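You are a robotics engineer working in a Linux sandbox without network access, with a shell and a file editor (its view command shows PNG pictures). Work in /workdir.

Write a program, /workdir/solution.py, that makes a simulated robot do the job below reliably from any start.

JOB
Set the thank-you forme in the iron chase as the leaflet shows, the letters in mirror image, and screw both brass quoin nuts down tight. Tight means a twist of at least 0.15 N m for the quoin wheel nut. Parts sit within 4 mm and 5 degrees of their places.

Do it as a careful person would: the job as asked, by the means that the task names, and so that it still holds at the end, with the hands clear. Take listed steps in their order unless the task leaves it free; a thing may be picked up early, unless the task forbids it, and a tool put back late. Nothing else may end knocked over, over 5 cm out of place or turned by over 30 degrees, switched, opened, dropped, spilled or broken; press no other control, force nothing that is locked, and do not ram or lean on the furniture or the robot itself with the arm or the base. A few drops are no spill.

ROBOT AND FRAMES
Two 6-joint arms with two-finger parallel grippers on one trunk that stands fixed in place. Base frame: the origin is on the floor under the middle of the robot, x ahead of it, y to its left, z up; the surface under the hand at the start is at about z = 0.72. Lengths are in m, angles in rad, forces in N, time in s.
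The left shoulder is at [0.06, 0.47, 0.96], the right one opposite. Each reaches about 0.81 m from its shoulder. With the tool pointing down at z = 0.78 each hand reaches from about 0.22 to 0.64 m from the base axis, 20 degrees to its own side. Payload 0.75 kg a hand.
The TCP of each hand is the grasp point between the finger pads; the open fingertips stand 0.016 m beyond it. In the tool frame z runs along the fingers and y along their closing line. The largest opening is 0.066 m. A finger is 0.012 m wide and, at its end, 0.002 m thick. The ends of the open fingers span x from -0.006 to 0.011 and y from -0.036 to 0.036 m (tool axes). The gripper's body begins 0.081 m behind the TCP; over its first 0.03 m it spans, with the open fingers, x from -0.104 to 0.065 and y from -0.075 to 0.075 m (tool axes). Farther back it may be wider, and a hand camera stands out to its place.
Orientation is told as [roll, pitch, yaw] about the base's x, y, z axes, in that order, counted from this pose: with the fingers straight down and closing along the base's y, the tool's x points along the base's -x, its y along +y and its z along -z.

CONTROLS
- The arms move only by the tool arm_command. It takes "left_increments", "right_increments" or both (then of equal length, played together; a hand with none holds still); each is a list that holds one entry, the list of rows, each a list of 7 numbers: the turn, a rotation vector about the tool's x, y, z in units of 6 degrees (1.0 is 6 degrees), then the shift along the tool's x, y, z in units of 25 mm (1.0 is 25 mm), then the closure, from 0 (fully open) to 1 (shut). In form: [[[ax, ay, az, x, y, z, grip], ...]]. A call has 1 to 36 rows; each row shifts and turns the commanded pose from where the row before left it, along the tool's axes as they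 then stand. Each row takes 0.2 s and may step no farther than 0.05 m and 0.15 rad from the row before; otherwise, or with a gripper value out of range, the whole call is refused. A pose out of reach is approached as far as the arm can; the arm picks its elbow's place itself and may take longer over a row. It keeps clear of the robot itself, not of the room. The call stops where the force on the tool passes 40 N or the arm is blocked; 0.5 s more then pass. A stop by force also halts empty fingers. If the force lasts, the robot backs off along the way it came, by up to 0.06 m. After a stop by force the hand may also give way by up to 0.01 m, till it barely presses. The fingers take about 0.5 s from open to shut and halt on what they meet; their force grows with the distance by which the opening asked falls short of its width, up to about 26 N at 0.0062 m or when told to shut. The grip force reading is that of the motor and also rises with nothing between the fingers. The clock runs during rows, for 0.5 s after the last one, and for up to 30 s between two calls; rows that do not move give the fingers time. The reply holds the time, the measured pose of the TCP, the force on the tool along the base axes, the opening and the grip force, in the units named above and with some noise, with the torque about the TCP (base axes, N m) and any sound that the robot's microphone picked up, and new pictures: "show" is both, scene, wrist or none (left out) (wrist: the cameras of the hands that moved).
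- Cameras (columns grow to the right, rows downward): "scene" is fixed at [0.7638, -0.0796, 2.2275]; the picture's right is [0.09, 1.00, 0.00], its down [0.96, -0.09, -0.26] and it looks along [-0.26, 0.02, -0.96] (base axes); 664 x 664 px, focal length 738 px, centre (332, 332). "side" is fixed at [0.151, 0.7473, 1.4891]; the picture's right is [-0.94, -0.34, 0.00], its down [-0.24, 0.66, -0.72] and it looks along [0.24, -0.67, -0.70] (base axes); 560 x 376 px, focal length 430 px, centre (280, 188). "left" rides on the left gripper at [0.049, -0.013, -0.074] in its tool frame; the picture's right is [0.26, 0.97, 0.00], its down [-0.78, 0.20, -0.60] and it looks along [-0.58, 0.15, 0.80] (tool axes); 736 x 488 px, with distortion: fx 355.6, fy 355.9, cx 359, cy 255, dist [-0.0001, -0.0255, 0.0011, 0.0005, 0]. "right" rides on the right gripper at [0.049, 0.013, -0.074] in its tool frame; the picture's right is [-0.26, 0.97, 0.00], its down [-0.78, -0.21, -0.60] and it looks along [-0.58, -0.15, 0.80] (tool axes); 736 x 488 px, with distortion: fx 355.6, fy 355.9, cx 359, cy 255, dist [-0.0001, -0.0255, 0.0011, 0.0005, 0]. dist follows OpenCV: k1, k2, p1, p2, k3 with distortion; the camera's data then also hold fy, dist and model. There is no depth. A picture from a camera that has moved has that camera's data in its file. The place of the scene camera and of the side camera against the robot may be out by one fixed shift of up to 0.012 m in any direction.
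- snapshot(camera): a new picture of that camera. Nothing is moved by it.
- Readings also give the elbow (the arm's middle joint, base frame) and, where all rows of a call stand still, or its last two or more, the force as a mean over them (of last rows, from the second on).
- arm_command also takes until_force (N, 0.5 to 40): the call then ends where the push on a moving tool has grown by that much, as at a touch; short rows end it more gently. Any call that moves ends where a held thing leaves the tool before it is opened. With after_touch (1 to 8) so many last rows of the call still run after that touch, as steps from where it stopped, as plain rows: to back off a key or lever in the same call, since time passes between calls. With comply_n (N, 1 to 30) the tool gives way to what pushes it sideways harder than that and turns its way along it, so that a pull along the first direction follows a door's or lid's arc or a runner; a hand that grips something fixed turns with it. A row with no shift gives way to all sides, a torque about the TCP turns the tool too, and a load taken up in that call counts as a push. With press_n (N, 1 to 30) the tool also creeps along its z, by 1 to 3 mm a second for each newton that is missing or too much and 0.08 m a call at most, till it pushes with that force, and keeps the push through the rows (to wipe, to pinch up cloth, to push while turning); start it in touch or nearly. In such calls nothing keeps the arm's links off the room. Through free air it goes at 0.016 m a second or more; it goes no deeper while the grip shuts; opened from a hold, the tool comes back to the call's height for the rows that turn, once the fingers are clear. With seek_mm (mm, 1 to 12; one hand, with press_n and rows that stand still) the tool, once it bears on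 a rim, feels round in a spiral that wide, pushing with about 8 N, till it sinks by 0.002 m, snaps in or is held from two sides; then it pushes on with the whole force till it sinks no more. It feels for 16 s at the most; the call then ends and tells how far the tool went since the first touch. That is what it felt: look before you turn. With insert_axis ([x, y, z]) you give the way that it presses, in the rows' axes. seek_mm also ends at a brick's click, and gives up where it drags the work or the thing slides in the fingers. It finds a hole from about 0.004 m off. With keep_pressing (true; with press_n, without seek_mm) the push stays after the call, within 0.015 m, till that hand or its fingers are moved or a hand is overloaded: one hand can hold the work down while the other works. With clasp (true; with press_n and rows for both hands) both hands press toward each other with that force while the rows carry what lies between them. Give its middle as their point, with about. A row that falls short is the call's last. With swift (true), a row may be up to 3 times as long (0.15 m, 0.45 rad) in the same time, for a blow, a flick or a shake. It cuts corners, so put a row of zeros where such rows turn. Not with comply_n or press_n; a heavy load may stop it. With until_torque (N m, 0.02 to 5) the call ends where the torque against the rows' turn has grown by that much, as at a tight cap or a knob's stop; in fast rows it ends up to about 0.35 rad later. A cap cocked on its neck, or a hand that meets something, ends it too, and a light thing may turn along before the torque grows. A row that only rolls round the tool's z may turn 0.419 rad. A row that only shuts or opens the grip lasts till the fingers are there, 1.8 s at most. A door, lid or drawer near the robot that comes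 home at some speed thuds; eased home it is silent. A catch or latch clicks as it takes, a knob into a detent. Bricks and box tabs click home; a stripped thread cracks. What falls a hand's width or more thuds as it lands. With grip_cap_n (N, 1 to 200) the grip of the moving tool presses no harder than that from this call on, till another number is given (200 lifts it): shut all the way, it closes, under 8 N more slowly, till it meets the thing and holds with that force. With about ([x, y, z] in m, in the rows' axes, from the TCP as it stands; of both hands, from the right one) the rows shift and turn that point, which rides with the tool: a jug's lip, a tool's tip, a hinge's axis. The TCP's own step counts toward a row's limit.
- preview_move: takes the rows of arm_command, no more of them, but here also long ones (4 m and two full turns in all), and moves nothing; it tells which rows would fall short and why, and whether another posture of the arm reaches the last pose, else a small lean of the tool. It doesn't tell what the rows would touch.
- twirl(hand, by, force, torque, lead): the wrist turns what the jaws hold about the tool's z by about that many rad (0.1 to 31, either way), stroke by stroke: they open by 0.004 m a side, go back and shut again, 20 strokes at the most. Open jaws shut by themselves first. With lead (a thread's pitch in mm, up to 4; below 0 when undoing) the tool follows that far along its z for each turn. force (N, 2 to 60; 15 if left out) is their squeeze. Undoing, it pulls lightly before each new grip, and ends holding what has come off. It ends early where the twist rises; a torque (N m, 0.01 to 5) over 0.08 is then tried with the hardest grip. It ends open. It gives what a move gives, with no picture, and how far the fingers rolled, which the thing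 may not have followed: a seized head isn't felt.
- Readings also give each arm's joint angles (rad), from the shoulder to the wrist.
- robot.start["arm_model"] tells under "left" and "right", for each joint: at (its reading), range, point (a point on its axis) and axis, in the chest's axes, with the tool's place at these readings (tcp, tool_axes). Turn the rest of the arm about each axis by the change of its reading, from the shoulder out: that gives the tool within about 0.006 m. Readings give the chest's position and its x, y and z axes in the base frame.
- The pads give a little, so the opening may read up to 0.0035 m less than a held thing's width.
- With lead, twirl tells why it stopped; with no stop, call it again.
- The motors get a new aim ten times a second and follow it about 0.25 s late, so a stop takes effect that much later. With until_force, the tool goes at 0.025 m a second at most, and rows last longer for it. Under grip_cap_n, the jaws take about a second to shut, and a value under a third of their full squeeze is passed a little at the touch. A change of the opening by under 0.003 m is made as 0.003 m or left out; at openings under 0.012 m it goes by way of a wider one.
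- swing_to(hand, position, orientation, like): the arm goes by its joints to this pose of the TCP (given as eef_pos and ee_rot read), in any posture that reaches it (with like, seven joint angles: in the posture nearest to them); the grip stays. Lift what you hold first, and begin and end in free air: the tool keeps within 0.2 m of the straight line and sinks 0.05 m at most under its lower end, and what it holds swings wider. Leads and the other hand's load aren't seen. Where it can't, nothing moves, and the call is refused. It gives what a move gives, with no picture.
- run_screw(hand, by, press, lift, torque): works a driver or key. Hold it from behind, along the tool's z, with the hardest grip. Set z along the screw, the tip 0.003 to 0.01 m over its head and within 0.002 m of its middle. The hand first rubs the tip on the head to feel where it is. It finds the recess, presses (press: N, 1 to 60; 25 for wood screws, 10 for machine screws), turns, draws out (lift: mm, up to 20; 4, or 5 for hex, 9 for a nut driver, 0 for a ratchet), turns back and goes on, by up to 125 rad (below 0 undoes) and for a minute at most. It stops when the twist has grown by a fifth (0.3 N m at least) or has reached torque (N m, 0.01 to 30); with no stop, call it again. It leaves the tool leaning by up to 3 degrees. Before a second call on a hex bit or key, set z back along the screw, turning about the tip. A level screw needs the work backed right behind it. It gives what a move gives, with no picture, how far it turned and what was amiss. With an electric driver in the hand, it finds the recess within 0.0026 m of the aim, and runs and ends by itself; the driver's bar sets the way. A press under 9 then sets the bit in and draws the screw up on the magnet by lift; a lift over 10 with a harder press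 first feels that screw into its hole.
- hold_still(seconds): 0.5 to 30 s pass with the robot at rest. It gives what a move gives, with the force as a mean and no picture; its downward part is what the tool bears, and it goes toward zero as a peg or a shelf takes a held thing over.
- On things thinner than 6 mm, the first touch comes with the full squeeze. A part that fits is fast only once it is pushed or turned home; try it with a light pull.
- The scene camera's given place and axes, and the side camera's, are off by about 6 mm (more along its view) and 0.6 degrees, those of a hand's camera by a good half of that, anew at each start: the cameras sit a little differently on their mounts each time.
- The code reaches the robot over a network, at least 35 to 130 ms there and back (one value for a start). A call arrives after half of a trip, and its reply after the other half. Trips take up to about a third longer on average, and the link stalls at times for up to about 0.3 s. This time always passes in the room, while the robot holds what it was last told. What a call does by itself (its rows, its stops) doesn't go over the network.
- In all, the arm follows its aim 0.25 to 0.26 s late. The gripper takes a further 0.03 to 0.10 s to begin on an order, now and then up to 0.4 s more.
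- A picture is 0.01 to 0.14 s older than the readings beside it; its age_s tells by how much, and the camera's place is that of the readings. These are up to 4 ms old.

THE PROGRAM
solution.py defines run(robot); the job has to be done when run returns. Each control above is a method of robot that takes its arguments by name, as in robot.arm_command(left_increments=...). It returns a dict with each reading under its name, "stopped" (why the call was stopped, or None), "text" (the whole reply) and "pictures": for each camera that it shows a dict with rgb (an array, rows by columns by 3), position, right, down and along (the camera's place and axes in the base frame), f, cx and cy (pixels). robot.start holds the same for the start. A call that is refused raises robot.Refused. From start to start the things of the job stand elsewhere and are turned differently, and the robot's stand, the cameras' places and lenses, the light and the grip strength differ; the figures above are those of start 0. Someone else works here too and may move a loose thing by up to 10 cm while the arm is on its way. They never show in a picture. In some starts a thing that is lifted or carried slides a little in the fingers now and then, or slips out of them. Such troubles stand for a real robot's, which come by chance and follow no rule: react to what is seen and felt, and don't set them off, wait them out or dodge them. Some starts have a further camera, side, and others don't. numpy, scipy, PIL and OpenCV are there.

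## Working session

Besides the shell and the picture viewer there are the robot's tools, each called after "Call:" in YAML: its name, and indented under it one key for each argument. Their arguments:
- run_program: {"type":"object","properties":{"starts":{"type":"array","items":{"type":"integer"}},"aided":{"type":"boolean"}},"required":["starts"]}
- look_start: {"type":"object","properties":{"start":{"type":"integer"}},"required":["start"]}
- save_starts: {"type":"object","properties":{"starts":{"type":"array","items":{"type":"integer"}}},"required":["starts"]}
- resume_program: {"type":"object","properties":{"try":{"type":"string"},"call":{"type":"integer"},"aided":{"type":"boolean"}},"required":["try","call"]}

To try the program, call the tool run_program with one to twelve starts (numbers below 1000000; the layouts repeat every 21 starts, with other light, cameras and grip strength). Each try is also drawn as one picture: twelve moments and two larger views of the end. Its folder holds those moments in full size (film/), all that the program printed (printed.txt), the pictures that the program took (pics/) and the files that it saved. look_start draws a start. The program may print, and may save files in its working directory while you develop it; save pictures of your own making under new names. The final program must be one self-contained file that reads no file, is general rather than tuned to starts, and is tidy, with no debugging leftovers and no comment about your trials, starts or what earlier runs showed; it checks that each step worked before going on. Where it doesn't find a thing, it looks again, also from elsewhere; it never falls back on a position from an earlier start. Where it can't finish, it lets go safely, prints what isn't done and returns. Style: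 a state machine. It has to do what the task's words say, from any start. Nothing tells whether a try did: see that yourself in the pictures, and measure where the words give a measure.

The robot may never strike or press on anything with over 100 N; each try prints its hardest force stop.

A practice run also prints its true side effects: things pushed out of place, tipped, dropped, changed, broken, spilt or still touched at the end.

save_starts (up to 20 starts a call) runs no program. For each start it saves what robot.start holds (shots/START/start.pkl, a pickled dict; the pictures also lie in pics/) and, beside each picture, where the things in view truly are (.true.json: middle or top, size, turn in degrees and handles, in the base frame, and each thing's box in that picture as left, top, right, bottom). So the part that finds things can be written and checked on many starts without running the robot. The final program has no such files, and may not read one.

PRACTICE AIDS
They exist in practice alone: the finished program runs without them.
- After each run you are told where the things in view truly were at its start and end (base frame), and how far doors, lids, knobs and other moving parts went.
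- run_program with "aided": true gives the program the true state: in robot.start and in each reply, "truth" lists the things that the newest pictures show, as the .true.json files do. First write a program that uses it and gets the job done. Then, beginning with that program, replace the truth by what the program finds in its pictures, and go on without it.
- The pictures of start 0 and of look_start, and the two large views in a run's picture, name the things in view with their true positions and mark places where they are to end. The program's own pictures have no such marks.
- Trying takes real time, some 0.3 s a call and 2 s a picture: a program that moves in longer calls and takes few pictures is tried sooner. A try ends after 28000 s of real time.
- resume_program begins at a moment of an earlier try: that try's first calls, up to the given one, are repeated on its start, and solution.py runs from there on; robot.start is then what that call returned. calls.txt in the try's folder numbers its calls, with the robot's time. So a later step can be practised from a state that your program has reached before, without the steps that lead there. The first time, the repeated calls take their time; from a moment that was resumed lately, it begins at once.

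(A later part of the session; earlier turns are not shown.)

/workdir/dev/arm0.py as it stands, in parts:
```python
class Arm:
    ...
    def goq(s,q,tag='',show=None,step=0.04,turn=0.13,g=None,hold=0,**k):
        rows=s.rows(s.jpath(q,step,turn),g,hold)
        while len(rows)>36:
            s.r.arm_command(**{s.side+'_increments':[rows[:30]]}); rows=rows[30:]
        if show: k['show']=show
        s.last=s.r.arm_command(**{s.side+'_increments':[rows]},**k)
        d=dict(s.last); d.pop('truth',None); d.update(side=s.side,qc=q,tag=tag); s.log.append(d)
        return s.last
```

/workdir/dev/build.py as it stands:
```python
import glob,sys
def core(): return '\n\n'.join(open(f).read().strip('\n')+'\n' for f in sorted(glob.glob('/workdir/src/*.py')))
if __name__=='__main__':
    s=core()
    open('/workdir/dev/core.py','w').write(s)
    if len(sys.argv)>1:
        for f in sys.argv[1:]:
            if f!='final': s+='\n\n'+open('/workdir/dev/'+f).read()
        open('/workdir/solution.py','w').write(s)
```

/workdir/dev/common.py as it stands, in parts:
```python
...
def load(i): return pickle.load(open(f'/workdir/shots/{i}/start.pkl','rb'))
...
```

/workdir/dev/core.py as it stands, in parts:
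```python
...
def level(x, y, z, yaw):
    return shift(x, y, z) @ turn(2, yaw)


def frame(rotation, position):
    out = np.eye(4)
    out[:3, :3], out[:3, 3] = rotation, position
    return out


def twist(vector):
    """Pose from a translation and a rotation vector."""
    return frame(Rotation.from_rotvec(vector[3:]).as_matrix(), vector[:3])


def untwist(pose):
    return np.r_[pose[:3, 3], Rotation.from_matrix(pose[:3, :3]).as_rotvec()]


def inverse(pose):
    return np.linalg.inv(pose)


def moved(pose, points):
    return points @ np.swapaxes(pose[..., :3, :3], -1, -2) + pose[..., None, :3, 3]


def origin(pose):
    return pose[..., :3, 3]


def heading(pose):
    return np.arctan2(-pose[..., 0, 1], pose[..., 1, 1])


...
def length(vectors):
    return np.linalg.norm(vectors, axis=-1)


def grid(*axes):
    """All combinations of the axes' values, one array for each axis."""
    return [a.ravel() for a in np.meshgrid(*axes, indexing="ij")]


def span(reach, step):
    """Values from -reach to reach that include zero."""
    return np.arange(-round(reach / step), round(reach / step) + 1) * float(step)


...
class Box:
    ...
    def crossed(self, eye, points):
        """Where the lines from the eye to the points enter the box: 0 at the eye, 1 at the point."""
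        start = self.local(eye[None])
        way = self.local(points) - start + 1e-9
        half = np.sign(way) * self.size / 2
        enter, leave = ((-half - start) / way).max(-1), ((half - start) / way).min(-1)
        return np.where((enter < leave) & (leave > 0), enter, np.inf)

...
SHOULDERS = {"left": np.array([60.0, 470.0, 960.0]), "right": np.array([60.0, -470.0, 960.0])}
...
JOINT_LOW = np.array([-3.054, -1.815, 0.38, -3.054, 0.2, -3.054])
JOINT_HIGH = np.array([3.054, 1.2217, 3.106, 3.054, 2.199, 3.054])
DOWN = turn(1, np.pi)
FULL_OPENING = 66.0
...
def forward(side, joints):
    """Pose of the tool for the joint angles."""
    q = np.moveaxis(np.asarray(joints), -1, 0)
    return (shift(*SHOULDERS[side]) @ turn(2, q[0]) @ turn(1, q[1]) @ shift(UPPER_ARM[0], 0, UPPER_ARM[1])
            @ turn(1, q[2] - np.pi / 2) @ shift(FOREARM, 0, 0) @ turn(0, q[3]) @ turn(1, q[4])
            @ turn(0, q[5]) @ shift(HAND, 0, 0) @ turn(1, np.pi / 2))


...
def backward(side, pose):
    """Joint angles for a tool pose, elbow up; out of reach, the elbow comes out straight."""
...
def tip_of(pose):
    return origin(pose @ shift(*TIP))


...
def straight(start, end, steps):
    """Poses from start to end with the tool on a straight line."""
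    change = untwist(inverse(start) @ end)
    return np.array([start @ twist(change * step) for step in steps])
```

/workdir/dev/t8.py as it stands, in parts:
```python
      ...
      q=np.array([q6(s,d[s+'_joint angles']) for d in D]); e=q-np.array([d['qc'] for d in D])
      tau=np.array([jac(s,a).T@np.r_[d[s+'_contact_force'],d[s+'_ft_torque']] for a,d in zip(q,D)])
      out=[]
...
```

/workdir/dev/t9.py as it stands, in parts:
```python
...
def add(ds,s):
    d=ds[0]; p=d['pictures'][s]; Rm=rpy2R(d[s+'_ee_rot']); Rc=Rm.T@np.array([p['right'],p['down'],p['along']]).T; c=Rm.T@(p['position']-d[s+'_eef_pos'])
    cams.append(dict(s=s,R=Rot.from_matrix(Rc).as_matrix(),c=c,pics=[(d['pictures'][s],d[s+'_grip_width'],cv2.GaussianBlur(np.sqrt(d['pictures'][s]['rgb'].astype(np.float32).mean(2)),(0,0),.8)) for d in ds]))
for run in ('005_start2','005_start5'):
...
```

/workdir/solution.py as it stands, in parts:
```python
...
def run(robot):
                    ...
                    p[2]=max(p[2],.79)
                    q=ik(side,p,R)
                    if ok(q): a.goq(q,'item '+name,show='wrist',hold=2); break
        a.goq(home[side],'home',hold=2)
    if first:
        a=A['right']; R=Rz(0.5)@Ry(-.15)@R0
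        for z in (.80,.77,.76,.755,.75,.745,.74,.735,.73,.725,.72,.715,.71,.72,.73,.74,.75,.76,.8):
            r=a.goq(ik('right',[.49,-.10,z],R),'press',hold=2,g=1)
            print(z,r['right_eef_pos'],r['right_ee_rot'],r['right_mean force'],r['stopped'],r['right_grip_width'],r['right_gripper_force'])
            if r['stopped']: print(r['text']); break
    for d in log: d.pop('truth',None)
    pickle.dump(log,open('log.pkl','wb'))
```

```bash
cd /workdir/src
cat > 30_sight.py <<'E'
# ------------------------------------------------------------------- sight

BRIGHT = np.array([1.0, 1.0, 1.0]) / 3
YELLOW = np.array([0.0, 1.0, -1.0])
WARM = np.array([1.0, 0.0, -1.0])


@dataclass
class Outline:
    """Points on edges; across each edge, going outward, the colour rises along contrast."""
    points: np.ndarray
    along: np.ndarray
    outward: np.ndarray
    contrast: np.ndarray
    either_way: np.ndarray

    def __getitem__(self, keep):
        return Outline(*(field[keep] for field in vars(self).values()))

    def __add__(self, other):
        return Outline(*(np.concatenate(pair) for pair in zip(vars(self).values(), vars(other).values())))

    def placed(self, pose):
        rotation = pose[:3, :3].T
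        return Outline(moved(pose, self.points), self.along @ rotation, self.outward @ rotation,
                       self.contrast, self.either_way)

    def faces(self, eye):
        return ((eye - self.points) * self.outward).sum(1) > 0

    def silhouette(self, eye, depth):
        """The outline of a prism with this top rim: its foot where the wall is in view."""
        return Outline(self.points - np.outer(self.faces(eye), [0, 0, depth]), self.along, self.outward,
                       self.contrast, self.either_way)


def rim(corners, z, step, contrast, either_way=False):
    """Outline of a level polygon, counter-clockwise about its inside."""
    corners = np.c_[corners, np.full(len(corners), z)]
    points, along = [], []
    for start, end in zip(corners, np.roll(corners, -1, 0)):
        count = max(1, round(length(end - start) / step))
        points.append(start + np.outer((np.arange(count) + 0.5) / count, end - start))
        along.append(np.tile((end - start) / length(end - start), (count, 1)))
    points, along = np.concatenate(points), np.concatenate(along)
    return Outline(points, along, np.cross(along, [0, 0, 1]), np.tile(contrast, (len(points), 1)),
                   np.full(len(points), either_way))


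def rectangle(long, wide):
    return np.array([[1, 1], [-1, 1], [-1, -1], [1, -1]]) * [long / 2, wide / 2]


def circle(diameter, count):
    angles = np.arange(count) * 2 * np.pi / count
    return np.c_[np.cos(angles), np.sin(angles)] * diameter / 2 / np.cos(np.pi / count)


class View:
    """A picture and the pose of its camera (right, down, along)."""

    def __init__(self, picture, pose=None, balance=1.0):
        axes = np.array([picture["right"], picture["down"], picture["along"]]).T
        self.pose = frame(axes, np.array(picture["position"]) * 1000) if pose is None else pose
        self.rgb = cv2.GaussianBlur((picture["rgb"] * balance).astype(np.float32), (0, 0), 0.7)
        self.focal = np.array([picture["f"], picture.get("fy", picture["f"])])
        self.centre = np.array([picture["cx"], picture["cy"]])
        self.distortion = picture.get("dist", np.zeros(5))
        self.free = np.zeros(self.rgb.shape[:2], np.uint8)
        self.free[3:-3, 3:-3] = 1

    @property
    def eye(self):
        return origin(self.pose)

    def project(self, points):
        local = (points - self.eye) @ self.pose[:3, :3]
        x, y = (local[..., i] / np.maximum(local[..., 2], 1.0) for i in (0, 1))
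        k1, k2, p1, p2, k3 = self.distortion
        r2 = np.minimum(x * x + y * y, 2.0)
        gain = 1 + r2 * (k1 + r2 * (k2 + r2 * k3))
        bent = [x * gain + 2 * p1 * x * y + p2 * (r2 + 2 * x * x), y * gain + p1 * (r2 + 2 * y * y) + 2 * p2 * x * y]
        return np.clip(np.stack(bent, -1) * self.focal + self.centre, -9000, 9000)

    def hide(self, points, margin):
        """Blinds the view to the hull of these points."""
        hull = cv2.convexHull(np.round(self.project(points)).astype(np.int32))
        cv2.fillConvexPoly(self.free, hull, 0)
        cv2.polylines(self.free, [hull], True, 0, 2 * margin + 1)

    @staticmethod
    def sample(image, pixels):
        flat = pixels.reshape(-1, 2).astype(np.float32)
        rows = np.resize(flat, (len(flat) // 1024 + 1, 1024, 2))
        values = cv2.remap(image, rows, None, cv2.INTER_LINEAR).reshape((-1,) + image.shape[2:])
        return values[:len(flat)].reshape(pixels.shape[:-1] + image.shape[2:])

    def colours(self, points):
        return self.sample(self.rgb, self.project(points))

    def sees(self, points, blockers=()):
        seen = self.sample(self.free, self.project(points)) > 0
        for box in blockers:
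            seen &= box.crossed(self.eye, points) > 0.985
        return seen

    def normals(self, outline):
        """Where an outline lies in the picture, with its direction and its outward normal there."""
        pixels = self.project(outline.points)
        along = self.project(outline.points + 0.1 * outline.along) - pixels
        along /= length(along)[:, None] + 1e-12
        normal = along[:, ::-1] * [1, -1]
        outward = self.project(outline.points + 0.1 * outline.outward) - pixels
        return pixels, along, normal * np.sign((outward * normal).sum(1))[:, None]

    def edges(self, outline, reach):
        """For each point the strongest edge within reach (px): its pixel, its normal and whether it is clear."""
        pixels, along, normal = self.normals(outline)
        across = np.arange(-reach - 1, reach + 2)
        strips = (pixels[:, None, None] + across[:, None, None] * normal[:, None, None]
                  + np.arange(-2, 3)[:, None] * along[:, None, None])
        profile = (self.sample(self.rgb, strips).mean(2) * outline.contrast[:, None]).sum(2)
        slope = profile[:, 2:] - profile[:, :-2]
        slope = np.where(outline.either_way[:, None], np.abs(slope), slope)
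        slope *= self.sample(self.free, strips[:, 1:-1, 2])
        before, middle, after = slope[:, :-2], slope[:, 1:-1], slope[:, 2:]
        peaks = np.where((middle >= before) & (middle > after), middle, 0)
        best = (np.sqrt(np.maximum(peaks, 0)) * (1 - 0.5 * (across[2:-2] / reach) ** 2)).argmax(1)
        before, middle, after, peak = (a[np.arange(len(best)), best] for a in (before, middle, after, peaks))
        offset = across[2:-2][best] + np.clip(0.5 * (after - before) / (2 * middle - before - after + 1e-6), -1, 1)
        return pixels + offset[:, None] * normal, normal, peak > 2.5


@dataclass
class Fit:
    pose: np.ndarray
    information: np.ndarray
    matched: int
    share: float


def visible_outline(view, shape, pose, blockers):
    outline = shape(moved(inverse(pose), view.eye[None])[0])
    return outline[view.sees(moved(pose, outline.points), blockers)]


def fit(views, shape, guess, spread, reaches=(8, 5, 3, 3), blockers=()):
    """Fits a shape's pose to the edges in the views. The spread is the guess's doubt, along and about its own axes."""
    prior = 1 / np.maximum(spread, 1e-6) ** 2
    change, nudges = np.zeros(6), np.diag([0.01] * 3 + [1e-4] * 3)
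    information, errors, expected = np.zeros((6, 6)), np.zeros(0), 0

    def misses(pose):
        return np.concatenate([((view.project(moved(pose, points)) - pixels) * normal).sum(1)
                               for view, points, pixels, normal in matches])

    for reach in reaches:
        pose, matches, expected = guess @ twist(change), [], 0
        for view in views:
            outline = visible_outline(view, shape, pose, blockers)
            pixels, normal, clear = view.edges(outline.placed(pose), reach)
            matches.append((view, outline.points[clear], pixels[clear], normal[clear]))
            expected += len(clear)
        errors = misses(pose)
        slopes = np.array([(misses(guess @ twist(change + nudge)) - errors) / nudge.sum() for nudge in nudges]).T
        for scale in (reach / 2, reach / 3, reach / 5, reach / 5):
            weighted = slopes.T / (1 + (errors / scale) ** 2) ** 2
            information = weighted @ slopes
            step = -np.linalg.solve(information + np.diag(prior), weighted @ errors + prior * change)
            change, errors = change + step, errors + slopes @ step
    matched = int((np.abs(errors) < 1.0).sum())
    return Fit(guess @ twist(change), information, matched, matched / max(expected, 1))


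def search(view, shape, guess, changes, blur, blockers=()):
    """How well the shape's outline meets edges in the view, for each of the guess's changes."""
    outline = visible_outline(view, shape, guess, blockers)
    normal = view.normals(outline.placed(guess))[2] * blur
    pixels = view.project(moved(guess @ changes, outline.points))
    rise = ((view.sample(view.rgb, pixels + normal) - view.sample(view.rgb, pixels - normal)) * outline.contrast).sum(-1)
    rise = np.where(outline.either_way, np.abs(rise), rise)
    free = view.sample(view.free, pixels + normal) * view.sample(view.free, pixels - normal)
    return (np.tanh(rise / 20) * free).sum(-1) / max(len(normal), 1)
E
cat > 40_arm.py <<'E'
# -------------------------------------------------------------------- arms

CAMERA_MOUNTS = {"left": twist([48.62, -12.87, -73.51, -0.5439, -0.4184, 1.2644]),
                 "right": twist([48.61, 12.86, -74.18, -0.4482, -0.5825, 1.7592])}
JOINT_FRICTION = np.array([4.0, 17.0, 11.0, 6.0, 6.0, 6.0]) / 1000
JOINT_SAG = np.array([0.0, 10.0, -5.0, 0.0, 5.0, 0.0]) / 1000
ROW_TURN, ROW_SHIFT, ROWS_PER_CALL = np.radians(6), 25.0, 36


def finger_section(back):
    """A finger's cross section this far behind its end: x from and to, y from and to beyond half the opening."""
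    return -2.3 - 0.36 * back, 7.5 + 0.2 * back, 0.0, 2.3 + 0.43 * back


def both_fingers(points, opening):
    points = np.asarray(points) + [0, opening / 2, 0]
    return [points, points * [1, -1, 1]]


def finger_outline(opening):
    """The edges of both fingers that a hand's camera sees against the table."""
    lines = [((6.0, 0, 16.25), (-0.8, 0, 16.25), (0, -1, 1), 5), ((-3.3, 0.28, 13.44), (-23.5, 5.85, -42.8), (0, -1, 0), 14),
             ((7.9, 3.18, 14.07), (15.5, 19.44, -23.6), (0, 1, 1), 12)]
    points = np.concatenate([np.linspace(start, end, count) for start, end, _, count in lines])
    along = np.concatenate([np.tile(np.subtract(end, start), (count, 1)) for start, end, _, count in lines])
    outward = np.concatenate([np.tile(way, (count, 1)) for _, _, way, count in lines])
    return Outline(np.concatenate(both_fingers(points, opening)), np.concatenate(both_fingers(along, 0)) / 10,
                   np.concatenate(both_fingers(outward, 0)), np.tile(BRIGHT, (2 * len(points), 1)),
                   np.zeros(2 * len(points), bool))


def finger_hulls(opening):
    taper = [(7.5, 0, 16.3), (-2.3, 0, 16.3), (7.5, 2.3, 16.3), (-2.3, 2.3, 16.3), (-31, 7.9, -64), (-31, 30, -64),
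             (23.7, 7.9, -64), (20.5, 30, -48)]
    knuckle = [(x, y, z) for x in (0, 30) for y in (6, 28) for z in (-38, -60)]
    return both_fingers(taper, opening) + both_fingers(knuckle, opening)


class Stopped(Exception):
    """A move met something."""


class Arm:
    """One arm. Its poses are true ones: the joint readings plus offsets that are found by sight."""

    def __init__(self, robot, side):
        self.robot, self.side = robot, side
        self.offset = np.zeros(6)
        self.mount = CAMERA_MOUNTS[side]
        self.balance = np.ones(3)
        self.lead = np.array([-JOINT_FRICTION - JOINT_SAG, JOINT_FRICTION - JOINT_SAG])
        self.read(robot.start)
        self.aim = self.reading
        self.asked_opening = self.opening

    def read(self, reply):
        self.reply = reply
        rotation = Rotation.from_euler("xyz", reply[self.side + "_ee_rot"]).as_matrix() @ DOWN[:3, :3]
        self.reading = frame(rotation, np.array(reply[self.side + "_eef_pos"]) * 1000)
        self.joints = backward(self.side, self.reading)
        self.opening = reply[self.side + "_grip_width"] * 1000
        self.force = np.array(reply.get(self.side + "_mean force", reply[self.side + "_contact_force"]))

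    @property
    def pose(self):
        return forward(self.side, self.joints + self.offset)

    def slack(self, poses):
        """How far the joints stay from their limits in these poses."""
        joints = backward(self.side, poses) - self.offset
        return np.minimum(joints - JOINT_LOW, JOINT_HIGH - joints).min(-1)

    def send(self, aims, **options):
        """Plays joint aims, one row each, with more rows wherever a step would be too long."""
        rows, last = [], backward(self.side, self.aim)
        for aim in np.clip(aims, JOINT_LOW + 0.002, JOINT_HIGH - 0.002):
            step = untwist(inverse(self.aim) @ forward(self.side, aim))
            count = int(max(length(step[:3]) / 45, length(step[3:]) / 0.135)) + 1
            for pose in forward(self.side, np.linspace(last, aim, count + 1)[1:]):
                step = untwist(inverse(self.aim) @ pose)
                rows.append([*(step[3:] / ROW_TURN).tolist(), *(step[:3] / ROW_SHIFT).tolist(),
                             float(np.clip(1 - self.asked_opening / FULL_OPENING, 0, 1))])
                self.aim = pose
            last = aim
        for first in range(0, len(rows), ROWS_PER_CALL):
            final = first + ROWS_PER_CALL >= len(rows)
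            self.read(self.robot.arm_command(**{self.side + "_increments": [rows[first:first + ROWS_PER_CALL]]},
                                             **(options if final else {})))
            if self.reply["stopped"]:
                self.aim = self.reading
                raise Stopped(self.reply["stopped"])

    def follow(self, poses, free=True, fine=0.001, rest=0, **options):
        """Runs along the poses, each joint's aim leading by its friction. Free moves refresh that lead."""
        path = np.vstack([self.joints, backward(self.side, poses) - self.offset])
        pace = np.diff(path, axis=0) * len(poses)
        ways = np.sign(pace) * (np.abs(pace) > fine)
        leads = self.lead.mean(0) + ways * np.diff(self.lead, axis=0) / 2
        aims = np.vstack([path[0] + leads[0], path[1:] + leads])
        self.send(np.vstack([aims] + [aims[-1]] * rest), **options)
        if free:
            left = np.clip(path[-1] - self.joints, -0.01, 0.01)
            self.lead += 0.6 * left * np.array([ways[-1] < 0, ways[-1] > 0])

    def rows_between(self, end, speed):
        """Eased steps from 0 to 1 for a move to this pose, at about speed mm a row."""
        change = untwist(inverse(self.pose) @ end)
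        count = int(max(length(change[:3]) / speed, length(change[3:]) / 0.1)) + 2
        steps = np.arange(1, count + 1) / count
        return steps - 0.6 * np.sin(2 * np.pi * steps) / (2 * np.pi)

    def glide(self, end, speed=10, **options):
        self.follow(straight(self.pose, end, self.rows_between(end, speed)), **options)

    def miss(self, target):
        """How far the fingertips are from a pose (mm) and how far they are turned from it (rad)."""
        return length(tip_of(self.pose) - tip_of(target)), length(untwist(inverse(self.pose) @ target)[3:])

    def settle(self, target, within=0.6, tries=6):
        for _ in range(tries):
            away, turned = self.miss(target)
            if away < within and turned < within / 100:
                return True
            self.follow(target[None])
        return self.miss(target)[0] < within

    def grip(self, opening, **options):
        self.asked_opening = opening
        self.send(np.tile(backward(self.side, self.aim), (3, 1)), **options)

    def picture(self):
        self.send(np.tile(self.joints + self.lead.mean(0), (1, 1)), show="wrist")
        return self.reply["pictures"][self.side]

    def view_of(self, picture):
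        view = View(picture, self.pose @ self.mount, self.balance)
        for hull in finger_hulls(self.opening):
            view.hide(moved(self.pose, hull), 4)
        return view

    def look(self):
        return self.view_of(self.picture())

    def find_mount(self, shots):
        """Finds the camera's place on the hand from pictures of the open fingers."""
        nominal = CAMERA_MOUNTS[self.side]
        outline = finger_outline(self.opening).placed(inverse(nominal))
        found = fit([View(picture, np.eye(4)) for picture in shots], lambda eye: outline, np.eye(4),
                    [3, 3, 3, 0.003, 0.003, 0.003], (40, 30, 20, 12, 8, 5, 3, 3))
        if found.share > 0.5:
            self.mount = nominal @ inverse(found.pose)
        return found
E
cat > 50_chase.py <<'E'
# --------------------------------------------------------------- the chase

TABLE = 720.0
BED = 724.8
WALL = 14.0
INSIDE = (177.4, 204.2)
OUTSIDE = (209.4, 236.0)
PLATE = (226.0, 272.6)
INNER_RIM = rim(rectangle(*INSIDE)[::-1], WALL, 4, BRIGHT)
INNER_CHAMFER = rim(rectangle(INSIDE[0] + 1.7, INSIDE[1] + 1.7)[::-1], WALL, 8, -BRIGHT)
OUTER_RIM = rim(rectangle(*OUTSIDE), WALL, 4, BRIGHT)


def chase_shape(eye):
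    """The chase's dark frame where it stands out against what lies behind it."""
    return INNER_RIM[~INNER_RIM.faces(eye)] + OUTER_RIM.silhouette(eye, WALL)


def find_chase(view, guess, reach, step):
    """The level pose near the guess at which the view shows a dark frame best, and how well."""
    turns = span(0.2, step / 100)
    x, y = grid(span(reach, step), span(reach, step))
    middle = (np.array(INSIDE) + OUTSIDE) / 2
    bands = [rim(rectangle(*(middle + grown)), WALL, 8, BRIGHT) for grown in (0,)][0]
    best = (-np.inf, guess)
    for yaw in turns:
        poses = guess @ level(x, y, 0, yaw)
        samples = [view.project(moved(poses, bands.points + aside * bands.outward)) for aside in (0, 14, -26)]
        dark, outer, inner = (np.log(view.sample(view.rgb, pixels) @ BRIGHT + 8) for pixels in samples)
        free = np.prod([view.sample(view.free, pixels) for pixels in samples], 0)
        scores = (np.clip(np.minimum(outer, inner) - dark, -0.1, 0.3) * free).sum(1) / (0.3 * len(bands.points))
        if scores.max() > best[0]:
            best = (scores.max(), poses[scores.argmax()])
    return best
E
cd ../dev; python build.py; cat > t10.py <<'E'
from core import *
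from common import load,save
import time
np.set_printoptions(precision=2,suppress=True,linewidth=200)
class R: pass
for i in range(21):
    d=load(i if i<20 else 21); r=R(); r.start=d
    t=time.time(); s,T=find_chase(View(d['pictures']['scene']),level(500,0,BED,0),200,5)
    print(i,round(s,2),origin(T),round(float(heading(T)),2),round(time.time()-t,1),end=' ')
    for s in SHOULDERS:
        a=Arm(r,s); f=a.find_mount([d['pictures'][s]]); print(round(f.share,2),untwist(f.pose)*[1,1,1,1e3,1e3,1e3],end=' ')
    print()
E
python t10.py
```

```text
0 0.91 [500.  -65.  724.8] -0.0 1.6 0.95 [-1.78  0.25  1.95 -1.05 -1.51 -4.84] 0.98 [ 0.82 -2.26 -3.21  1.31  1.3  -3.4 ] 
1 0.91 [465.  -80.  724.8] -0.0 1.4 1.0 [ 1.11 -0.18  0.35 -2.4   0.64  6.66] 1.0 [ 1.62  3.72 -1.12  0.09  0.15  0.54] 
2 0.43 [490.  -90.  724.8] -0.0 1.4 1.0 [ 1.82  0.2   6.55 -0.4   0.28 -1.01] 1.0 [-0.12 -3.3  -0.22 -0.32 -0.97 -4.27] 
3 0.46 [475.  140.  724.8] 0.1 1.5 0.98 [-1.46  2.02  5.96  0.62 -0.95  1.99] 0.98 [ 0.9   1.63  6.6  -0.57  1.4  -1.71] 
4 0.46 [ 455.  -110.   724.8] -0.05 1.4 0.95 [-1.19  0.39  2.47  0.39 -1.34  2.91] 0.94 [-0.75 -2.26  1.6   1.29 -1.98  3.56] 
5 0.71 [485.   20.  724.8] -0.0 1.5 0.98 [ 1.83  0.16 -1.65 -1.53  0.94  2.07] 1.0 [2.04 1.05 0.57 1.86 0.78 1.17] 
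6 0.9 [530.  -20.  724.8] -0.0 1.4 1.0 [ 0.26  2.24  5.25 -1.04  0.3   1.68] 1.0 [-0.32 -0.64 -0.41  0.52  1.57 -2.37] 
7 0.81 [470.  -80.  724.8] -0.0 1.4 0.98 [-1.04  1.68 -7.62 -0.24 -1.31  4.3 ] 0.98 [-2.12 -3.3   2.34 -0.06 -1.82  0.71] 
8 0.84 [475.  -35.  724.8] -0.0 1.5 0.97 [ 1.41  1.47  1.86  0.58 -0.13  1.36] 0.97 [ 1.56  3.34  1.01  2.13 -0.09 -1.52] 
9 0.56 [515.  -20.  724.8] -0.0 1.5 0.98 [ 0.27  1.93  1.32 -0.11  0.13 -2.38] 1.0 [ 1.6  -2.04  1.34  1.64  0.29  6.98] 
10 0.56 [ 540.  -135.   724.8] -0.0 1.5 0.98 [ 5.89  3.69 -3.02 -0.7   0.8   1.37] 0.97 [ 0.27  1.25 -4.98  0.9   0.88  0.23] 
11 0.89 [475.    0.  724.8] -0.0 1.5 1.0 [ 2.37  1.29 -3.62 -1.18  0.41  5.99] 0.98 [ 3.69 -1.81  4.07 -0.45  0.51 -7.15] 
12 0.83 [480.    5.  724.8] -0.0 1.5 0.98 [-0.12 -1.03 -4.2   0.05 -2.23  1.29] 1.0 [-0.26 -1.55 -0.48 -2.32  0.36 -7.52] 
13 0.33 [475.   15.  724.8] -0.0 1.5 0.98 [-0.94  0.92  1.3  -0.26 -1.65  2.44] 0.98 [-0.32  0.1   3.71  0.15  0.57 -1.62] 
14 0.92 [470.  -95.  724.8] -0.0 1.5 1.0 [-6.94 -0.96 -1.56 -2.81 -0.97  0.53] 0.97 [-0.4  -0.12  0.98  0.25  0.88  3.84] 
15 0.55 [535.  -30.  724.8] -0.0 1.5 0.98 [ 2.87  1.69  3.01 -0.35 -1.13 -4.67] 1.0 [ 0.39  1.74  4.8  -2.64  0.35 -1.84] 
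16 0.75 [530.  -35.  724.8] -0.0 1.5 1.0 [ 2.86 -0.32 -7.91  2.09  1.28  1.55] 0.98 [-0.03  2.19 -5.15  1.38 -0.96 -1.06] 
17 0.92 [460.  -60.  724.8] -0.0 1.6 1.0 [ 1.71 -3.78 -4.14  1.47 -1.12  3.64] 0.93 [ 2.25  1.64  0.51 -0.96  1.56 -2.07] 
18 0.46 [485.  -55.  724.8] -0.05 1.7 1.0 [-2.55 -2.69 -2.44  1.11 -0.51 -3.79] 0.98 [-3.05 -2.   -1.14 -1.82  0.54  0.01] 
19 0.66 [545.  -20.  724.8] -0.0 1.5 1.0 [ 1.01 -1.51 -4.81  0.66 -0.73 -0.64] 0.95 [-1.99  2.53 -5.3   0.44 -0.08 -6.6 ] 
20 0.9 [490.  -75.  724.8] -0.0 1.6 1.0 [ 0.28 -0.7   7.48 -0.71  0.33  5.01] 0.98 [-1.56  0.11  3.17  1.18  0.02  2.68] 
```

```bash
cd /workdir/src
python - <<'E'
s=open('50_chase.py').read()
s=s[:s.index('def find_chase')]+'''def find_chase(view, guess, reach, step):
    """The level pose near the guess at which the view shows a dark frame best, and how well."""
    band = rim(rectangle(*(np.add(INSIDE, OUTSIDE) / 2)), WALL, 8, BRIGHT)
    x, y = grid(span(reach, step), span(reach, step))
    best_score, best = -np.inf, guess
    for yaw in span(0.2, step / 100):
        poses = guess @ level(x, y, 0, yaw)
        samples = [view.project(moved(poses, band.points + aside * band.outward)) for aside in (0, 14, -26)]
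        dark, outer, inner = (np.log(view.sample(view.rgb, pixels) @ BRIGHT + 8) for pixels in samples)
        free = np.prod([view.sample(view.free, pixels) for pixels in samples], 0)
        scores = (np.clip(np.minimum(outer, inner) - dark, -0.1, 0.3) * free).mean(1) / 0.3
        if scores.max() > best_score:
            best_score, best = scores.max(), poses[scores.argmax()]
    return best, best_score


class Calibration:
    """Finds the chase's pose and both arms' joint offsets from the hands' views of the chase."""
    OFFSET_SPREAD = np.array([0.008, 0.008, 0.01, 0.04, 0.04, 0.04])
    MODEL_SPREAD = np.array([0.4, 0.4, 0.4, 0.002, 0.002, 0.002])

    def __init__(self, arms, chase):
        self.arms, self.chase = arms, chase
        self.rough = chase
        self.sightings = []

    def count(self, arm):
        return sum(sighting[0] is arm for sighting in self.sightings)

    def add(self, arm, view):
        """Takes in a view that the arm has where it stands now; says whether it showed the chase."""
        guess, _ = find_chase(view, self.chase, 60 if self.count(arm) < 3 else 15, 3)
        found = fit([view], chase_shape, guess, [8, 8, 8, 0.05, 0.05, 0.05], (20, 16, 12, 8, 6, 4, 3, 3))
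        if found.share < 0.6 or found.matched < 60:
            return False
        doubt = np.linalg.inv(found.information + np.diag([0.01] * 3 + [100] * 3)) + np.diag(self.MODEL_SPREAD ** 2)
        self.sightings.append((arm, arm.joints, inverse(view.pose) @ found.pose, np.linalg.inv(np.linalg.cholesky(doubt))))
        self.solve()
        return True

    def solve(self):
        def misses(values):
            offsets = dict(zip(self.arms, values[3:].reshape(-1, 6)))
            chase = level(values[0], values[1], BED, values[2])
            seen = [weight @ untwist(inverse(forward(arm.side, joints + offsets[arm]) @ arm.mount @ sighted) @ chase)
                    for arm, joints, sighted, weight in self.sightings]
            return np.concatenate(seen + [offset / self.OFFSET_SPREAD for offset in offsets.values()]
                                  + [(values[:2] - origin(self.rough)[:2]) / 30])

        start = np.r_[origin(self.chase)[:2], heading(self.chase), np.ravel([arm.offset for arm in self.arms])]
        values = least_squares(misses, start, loss="soft_l1", f_scale=2.0, x_scale=[1, 1] + [0.002] * (len(start) - 2)).x
        self.chase = level(values[0], values[1], BED, values[2])
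        for arm, offset in zip(self.arms, values[3:].reshape(-1, 6)):
            arm.offset = offset
'''
open('50_chase.py','w').write(s)
E
cd ../dev; python build.py; cat > t10.py <<'E'
from core import *
from common import load,save
import time,pickle,sys
np.set_printoptions(precision=2,suppress=True,linewidth=200)
class R: pass
log=pickle.load(open(f'../runs/{sys.argv[1]}/log.pkl','rb')); d=log[0]; r=R(); r.start=d
T,s=find_chase(View(d['pictures']['scene']),level(500,0,BED,0),200,5)
A={s:Arm(r,s) for s in SHOULDERS}
for s,a in A.items(): a.find_mount([d['pictures'][s]])
C=Calibration(list(A.values()),T)
for d in log[1:]:
    if d['tag']!='view': continue
    a=A[d['side']]; a.read(d); v=a.view_of(d['pictures'][a.side]); t=time.time(); ch=C.chase
    ok=C.add(a,v)
    print(a.side,ok,round(time.time()-t,1),origin(C.chase),a.offset*1000,untwist(inverse(ch)@v.pose@C.sightings[-1][2])*[1,1,1,1e3,1e3,1e3] if ok else '')
E=np.array([untwist(inverse(C.chase)@forward(a.side,q+a.offset)@a.mount@S)*[1,1,1,1e3,1e3,1e3] for a,q,S,w in C.sightings]); print(np.median(abs(E),0))
E=np.array([w@untwist(inverse(forward(a.side,q+a.offset)@a.mount@S)@C.chase) for a,q,S,w in C.sightings]); print(E.std(0))
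E
python t10.py 004_start0 > ../tmp/o1 & python t10.py 004_start1 | tail -30; wait; cat ../tmp/o1
```

```text
left True 0.2 [474.6  -76.32 724.8 ] [ -0.48  25.67 -40.58 -23.37  16.   -94.06] [-10.92   7.57   5.1   -5.79  43.54  -1.91]
left True 0.2 [475.54 -77.66 724.8 ] [ -0.47  27.32 -43.89 -24.64  15.88 -89.36] [  5.05  -2.2   -6.67   1.88 -66.45   4.41]
left False 0.1 [475.54 -77.66 724.8 ] [ -0.47  27.32 -43.89 -24.64  15.88 -89.36] 
left True 0.2 [477.42 -76.57 724.8 ] [ -0.57  24.35 -39.67 -21.31  15.13 -91.4 ] [ 19.64  10.18  -2.51 -12.03  30.19  -0.64]
left True 0.2 [478.72 -74.73 724.8 ] [ -0.67  13.52 -19.46 -16.9    4.42 -87.8 ] [ 6.73 -2.73 -1.93 -9.08  4.58  8.97]
left True 0.3 [479.38 -75.77 724.8 ] [ -0.67  19.11 -28.73 -15.59   7.71 -85.68] [ -0.55  -3.53   4.24 -12.47  20.74  -6.35]
right True 1.2 [479.51 -75.53 724.8 ] [ -4.15   1.77   1.28 -17.51  -7.37   4.02] [-12.1    4.08   1.48  -7.48 -23.02 -14.37]
right False 0.8 [479.51 -75.53 724.8 ] [ -4.15   1.77   1.28 -17.51  -7.37   4.02] 
right True 1.2 [472.92 -80.59 724.8 ] [-31.88  -3.54   6.23  45.18  12.28 -52.16] [  1.15  -1.85   4.21 -19.01 -57.95 -23.86]
right True 1.1 [476.51 -78.69 724.8 ] [-15.06   2.93   5.36  11.14  -0.77 -28.09] [ 7.07 -0.74  4.87 40.9  39.21 21.27]
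right True 0.4 [469.29 -82.24 724.8 ] [-19.81   2.34   7.65  23.93  13.4  -14.54] [ -9.87   1.98  -0.63   7.93 -53.82  -1.78]
right True 0.3 [470.57 -81.46 724.8 ] [-13.85   3.85   3.45  15.25  16.94  -4.76] [ 9.1  -1.03 -1.75  0.   34.    8.17]
right False 0.1 [470.57 -81.46 724.8 ] [-13.85   3.85   3.45  15.25  16.94  -4.76] 
right True 0.3 [472.9  -80.51 724.8 ] [-18.18   7.26  -3.46  18.91  14.57 -20.83] [ -5.18   0.96  -0.49 -17.68  -6.07 -11.46]
right True 0.3 [471.01 -80.65 724.8 ] [-13.91   3.75   3.65  16.83  12.84  -3.63] [  9.08  -6.     0.07 -22.58   7.68  -3.02]
right False 0.1 [471.01 -80.65 724.8 ] [-13.91   3.75   3.65  16.83  12.84  -3.63] 
right True 0.3 [470.09 -80.97 724.8 ] [-10.76  -0.78  11.97  12.37  12.39   6.01] [ -7.28  18.96   4.1   37.1  -25.36  34.61]
right False 0.1 [470.09 -80.97 724.8 ] [-10.76  -0.78  11.97  12.37  12.39   6.01] 
right False 0.1 [470.09 -80.97 724.8 ] [-10.76  -0.78  11.97  12.37  12.39   6.01] 
right False 0.1 [470.09 -80.97 724.8 ] [-10.76  -0.78  11.97  12.37  12.39   6.01] 
right True 0.3 [471.76 -79.29 724.8 ] [-6.77 -1.92 13.12  9.03  9.64  9.3 ] [ 6.3   0.52 -0.98 -1.63 20.71  1.04]
right True 0.4 [473.81 -77.8  724.8 ] [-2.82 -1.37 12.05  3.69  5.52 14.04] [ 4.09 -1.33 -0.82 -6.17 22.59  1.21]
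right True 0.4 [475.64 -76.83 724.8 ] [-4.73  1.81  5.09  8.09  6.96  2.63] [  1.74 -13.27  -0.78   3.99   8.61  -2.88]
right True 0.4 [477.23 -75.56 724.8 ] [-1.49  1.3   6.21  2.83  1.73  6.93] [ 1.74 -0.2  -0.91 -2.01 19.73  3.37]
right True 0.4 [477.8  -74.64 724.8 ] [-0.08  4.93 -0.71  0.83  3.78  9.86] [-0.12 -0.71 -0.74 -8.34 10.4  -3.6 ]
right True 0.3 [477.2  -74.82 724.8 ] [ 1.05  4.22  0.87 -0.79  3.48 14.59] [-1.05 -0.46  0.13  5.43  4.32  1.63]
right True 0.4 [476.25 -74.65 724.8 ] [ 4.05  3.21  2.94 -3.22  3.47 24.35] [ -2.16 -17.17   2.72 -12.91 -11.46  -8.52]
right True 0.3 [476.28 -74.53 724.8 ] [ 4.41  3.49  2.28 -3.91  3.77 25.72] [-0.17  0.46 -0.34 -0.43  8.5   0.58]
[ 3.15  2.02  1.47  5.24 15.29  5.23]
[ 9.63 11.46  6.52  7.37  6.67  4.72]
left False 0.8 [500.  -65.  724.8] [0. 0. 0. 0. 0. 0.] 
left True 0.8 [470.32 -57.82 724.8 ] [  0.79   0.83   0.8  -25.95  12.45 -16.74] [-23.02  10.16  -1.12  11.56 -36.05 -44.08]
left True 0.8 [457.89 -66.33 724.8 ] [   1.36    2.67   11.78  -66.64   19.28 -216.78] [-15.48 -17.39   6.98   3.05 -41.08  -5.58]
left True 0.8 [466.45 -66.08 724.8 ] [   1.15   -1.06    7.25  -32.17   16.09 -154.17] [ 11.36   0.61 -10.59 -47.52  68.89  12.56]
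left False 0.1 [466.45 -66.08 724.8 ] [   1.15   -1.06    7.25  -32.17   16.09 -154.17] 
left True 0.1 [475.66 -74.12 724.8 ] [  1.14  -3.33  11.93 -17.64 -10.77 -62.28] [  2.48  -5.11  -3.63  17.57  93.6  -14.68]
left False 0.1 [475.66 -74.12 724.8 ] [  1.14  -3.33  11.93 -17.64 -10.77 -62.28] 
left True 0.1 [474.7  -74.01 724.8 ] [  1.17  -1.66   9.54 -19.85  -8.69 -68.66] [ -9.85  -6.71   2.03  83.24 -44.05  88.41]
left False 0.1 [474.7  -74.01 724.8 ] [  1.17  -1.66   9.54 -19.85  -8.69 -68.66] 
left True 0.1 [474.5  -71.77 724.8 ] [  1.1   -4.81  14.76 -18.64  -7.44 -54.78] [  7.61  19.76   6.84 -19.51  13.54   3.89]
left True 0.2 [473.08 -65.5  724.8 ] [  0.95  -6.27  15.26 -15.91  -1.12 -39.9 ] [ 5.27 12.14  0.34  3.34 80.56 -3.87]
left True 0.2 [470.37 -68.14 724.8 ] [  1.11  -2.21   5.24 -19.4   10.8  -72.18] [-13.2   -5.48   0.01  15.06  -2.33  -0.82]
left False 0.1 [470.37 -68.14 724.8 ] [  1.11  -2.21   5.24 -19.4   10.8  -72.18] 
left True 0.2 [468.56 -70.3  724.8 ] [  1.23   2.16  -2.29 -21.49  13.85 -74.65] [-6.84 -5.93 -0.65 -0.45 28.55 -2.04]
left True 0.2 [468.88 -71.99 724.8 ] [  1.27   7.7  -11.51 -22.92  16.59 -77.32] [ -0.29  -2.23   1.36   6.11 -32.32  -3.38]
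left True 0.2 [467.12 -71.67 724.8 ] [  1.31   8.27 -12.79 -25.49  20.7  -73.39] [-7.12 -2.98  8.25 12.27 23.7  15.14]
left True 0.2 [466.48 -71.65 724.8 ] [  1.32   7.45 -11.66 -24.9   21.02 -64.49] [ -9.81  -0.7   -4.81 -26.57 -48.78 115.65]
left True 0.2 [467.53 -72.54 724.8 ] [  1.32   9.97 -16.64 -23.88  22.26 -61.21] [ 9.9  -1.36 -1.3   7.77 21.39 -2.32]
left True 0.2 [467.51 -73.27 724.8 ] [  1.35  14.15 -24.08 -23.9   24.99 -55.88] [-8.71 14.67  7.52 12.27 25.08  6.54]
left False 0.1 [467.51 -73.27 724.8 ] [  1.35  14.15 -24.08 -23.9   24.99 -55.88] 
left True 0.2 [468.32 -73.3  724.8 ] [  1.33  10.54 -17.18 -22.36  19.23 -55.67] [12.07 -3.14 -3.76  5.31  7.77  5.35]
left True 0.3 [469.49 -74.46 724.8 ] [  1.33  14.25 -24.34 -22.53  22.15 -49.16] [ 7.85 -2.58 -0.86  3.83 22.79 -5.68]
right False 0.8 [469.49 -74.46 724.8 ] [0. 0. 0. 0. 0. 0.] 
right False 0.8 [469.49 -74.46 724.8 ] [0. 0. 0. 0. 0. 0.] 
right True 1.3 [477.81 -68.5  724.8 ] [ 22.41   1.8    1.93 -13.93 -35.71  18.8 ] [  7.7   -8.78   0.71 -17.91  33.39   4.68]
right True 0.9 [478.03 -68.31 724.8 ] [ 23.09   1.6    2.16 -14.88 -36.24  18.16] [ 0.52  0.05 -0.1   0.82  3.81 -2.56]
right True 0.9 [472.32 -71.8  724.8 ] [ 17.85  16.42 -26.15  -3.71  -1.99  37.5 ] [-10.74  -0.38   3.3  -26.83 -20.05 -42.83]
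right True 0.3 [474.41 -70.15 724.8 ] [ 20.78  14.43 -22.6   -8.53 -10.56  33.68] [  2.7    0.5   -0.71  -8.56  24.82 -14.42]
right True 0.3 [474.2  -70.18 724.8 ] [ 18.69  17.65 -28.42  -7.01  -8.29  30.39] [-13.09   1.59   0.12  -7.14  18.24  -9.38]
right False 0.1 [474.2  -70.18 724.8 ] [ 18.69  17.65 -28.42  -7.01  -8.29  30.39] 
right True 0.3 [473.91 -70.   724.8 ] [ 21.41  14.83 -22.66  -9.89 -12.11  36.65] [  0.77  -0.62   0.52 -10.72   3.68 -13.25]
right True 0.3 [475.96 -68.46 724.8 ] [ 22.18  11.99 -17.66 -10.58 -20.99  30.89] [  3.97   0.71  -1.07  -8.38   6.58 -13.89]
right True 0.3 [477.7  -67.15 724.8 ] [ 23.87   9.56 -12.89 -13.94 -28.78  29.15] [ 2.44  1.07 -0.66 -0.53 10.79  0.21]
right False 0.1 [477.7  -67.15 724.8 ] [ 23.87   9.56 -12.89 -13.94 -28.78  29.15] 
right True 0.3 [477.75 -67.07 724.8 ] [ 22.81   5.26  -5.16 -11.88 -34.47  27.55] [  0.88   2.07  -5.44   1.07 -69.32  -1.57]
right True 0.4 [475.66 -68.68 724.8 ] [ 22.72   2.62   0.21 -11.38 -31.9   32.61] [ -7.99   0.76   2.84  25.45 -49.89  25.85]
right False 0.1 [475.66 -68.68 724.8 ] [ 22.72   2.62   0.21 -11.38 -31.9   32.61] 
right False 0.1 [475.66 -68.68 724.8 ] [ 22.72   2.62   0.21 -11.38 -31.9   32.61] 
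right False 0.1 [475.66 -68.68 724.8 ] [ 22.72   2.62   0.21 -11.38 -31.9   32.61] 
right True 0.4 [476.55 -67.92 724.8 ] [ 23.71   3.67  -1.93 -13.12 -32.81  32.86] [ 1.6  -0.36 -0.62  0.81  6.14  0.8 ]
right True 0.3 [476.89 -67.62 724.8 ] [ 23.92   3.77  -2.03 -13.48 -33.92  32.45] [ 1.03 -0.31 -0.24 -1.79  3.75 -2.56]
right True 0.3 [477.09 -67.48 724.8 ] [ 23.81   4.03  -2.56 -13.25 -33.94  31.58] [ 0.53  0.2   0.04 -1.93 -0.23  0.29]
right True 0.3 [476.42 -67.8  724.8 ] [ 25.09   2.74  -0.18 -14.54 -34.04  35.99] [  0.53 -15.06  -0.38  -3.02  -1.29  -3.02]
right True 0.3 [476.54 -67.62 724.8 ] [ 25.07   3.14  -1.12 -14.58 -33.91  36.68] [ -14.44    7.94    1.26 -112.11    3.67    0.94]
[6.21 1.15 1.04 2.78 7.62 3.21]
[12.42 11.77  6.35  6.81  7.15  6.36]
```

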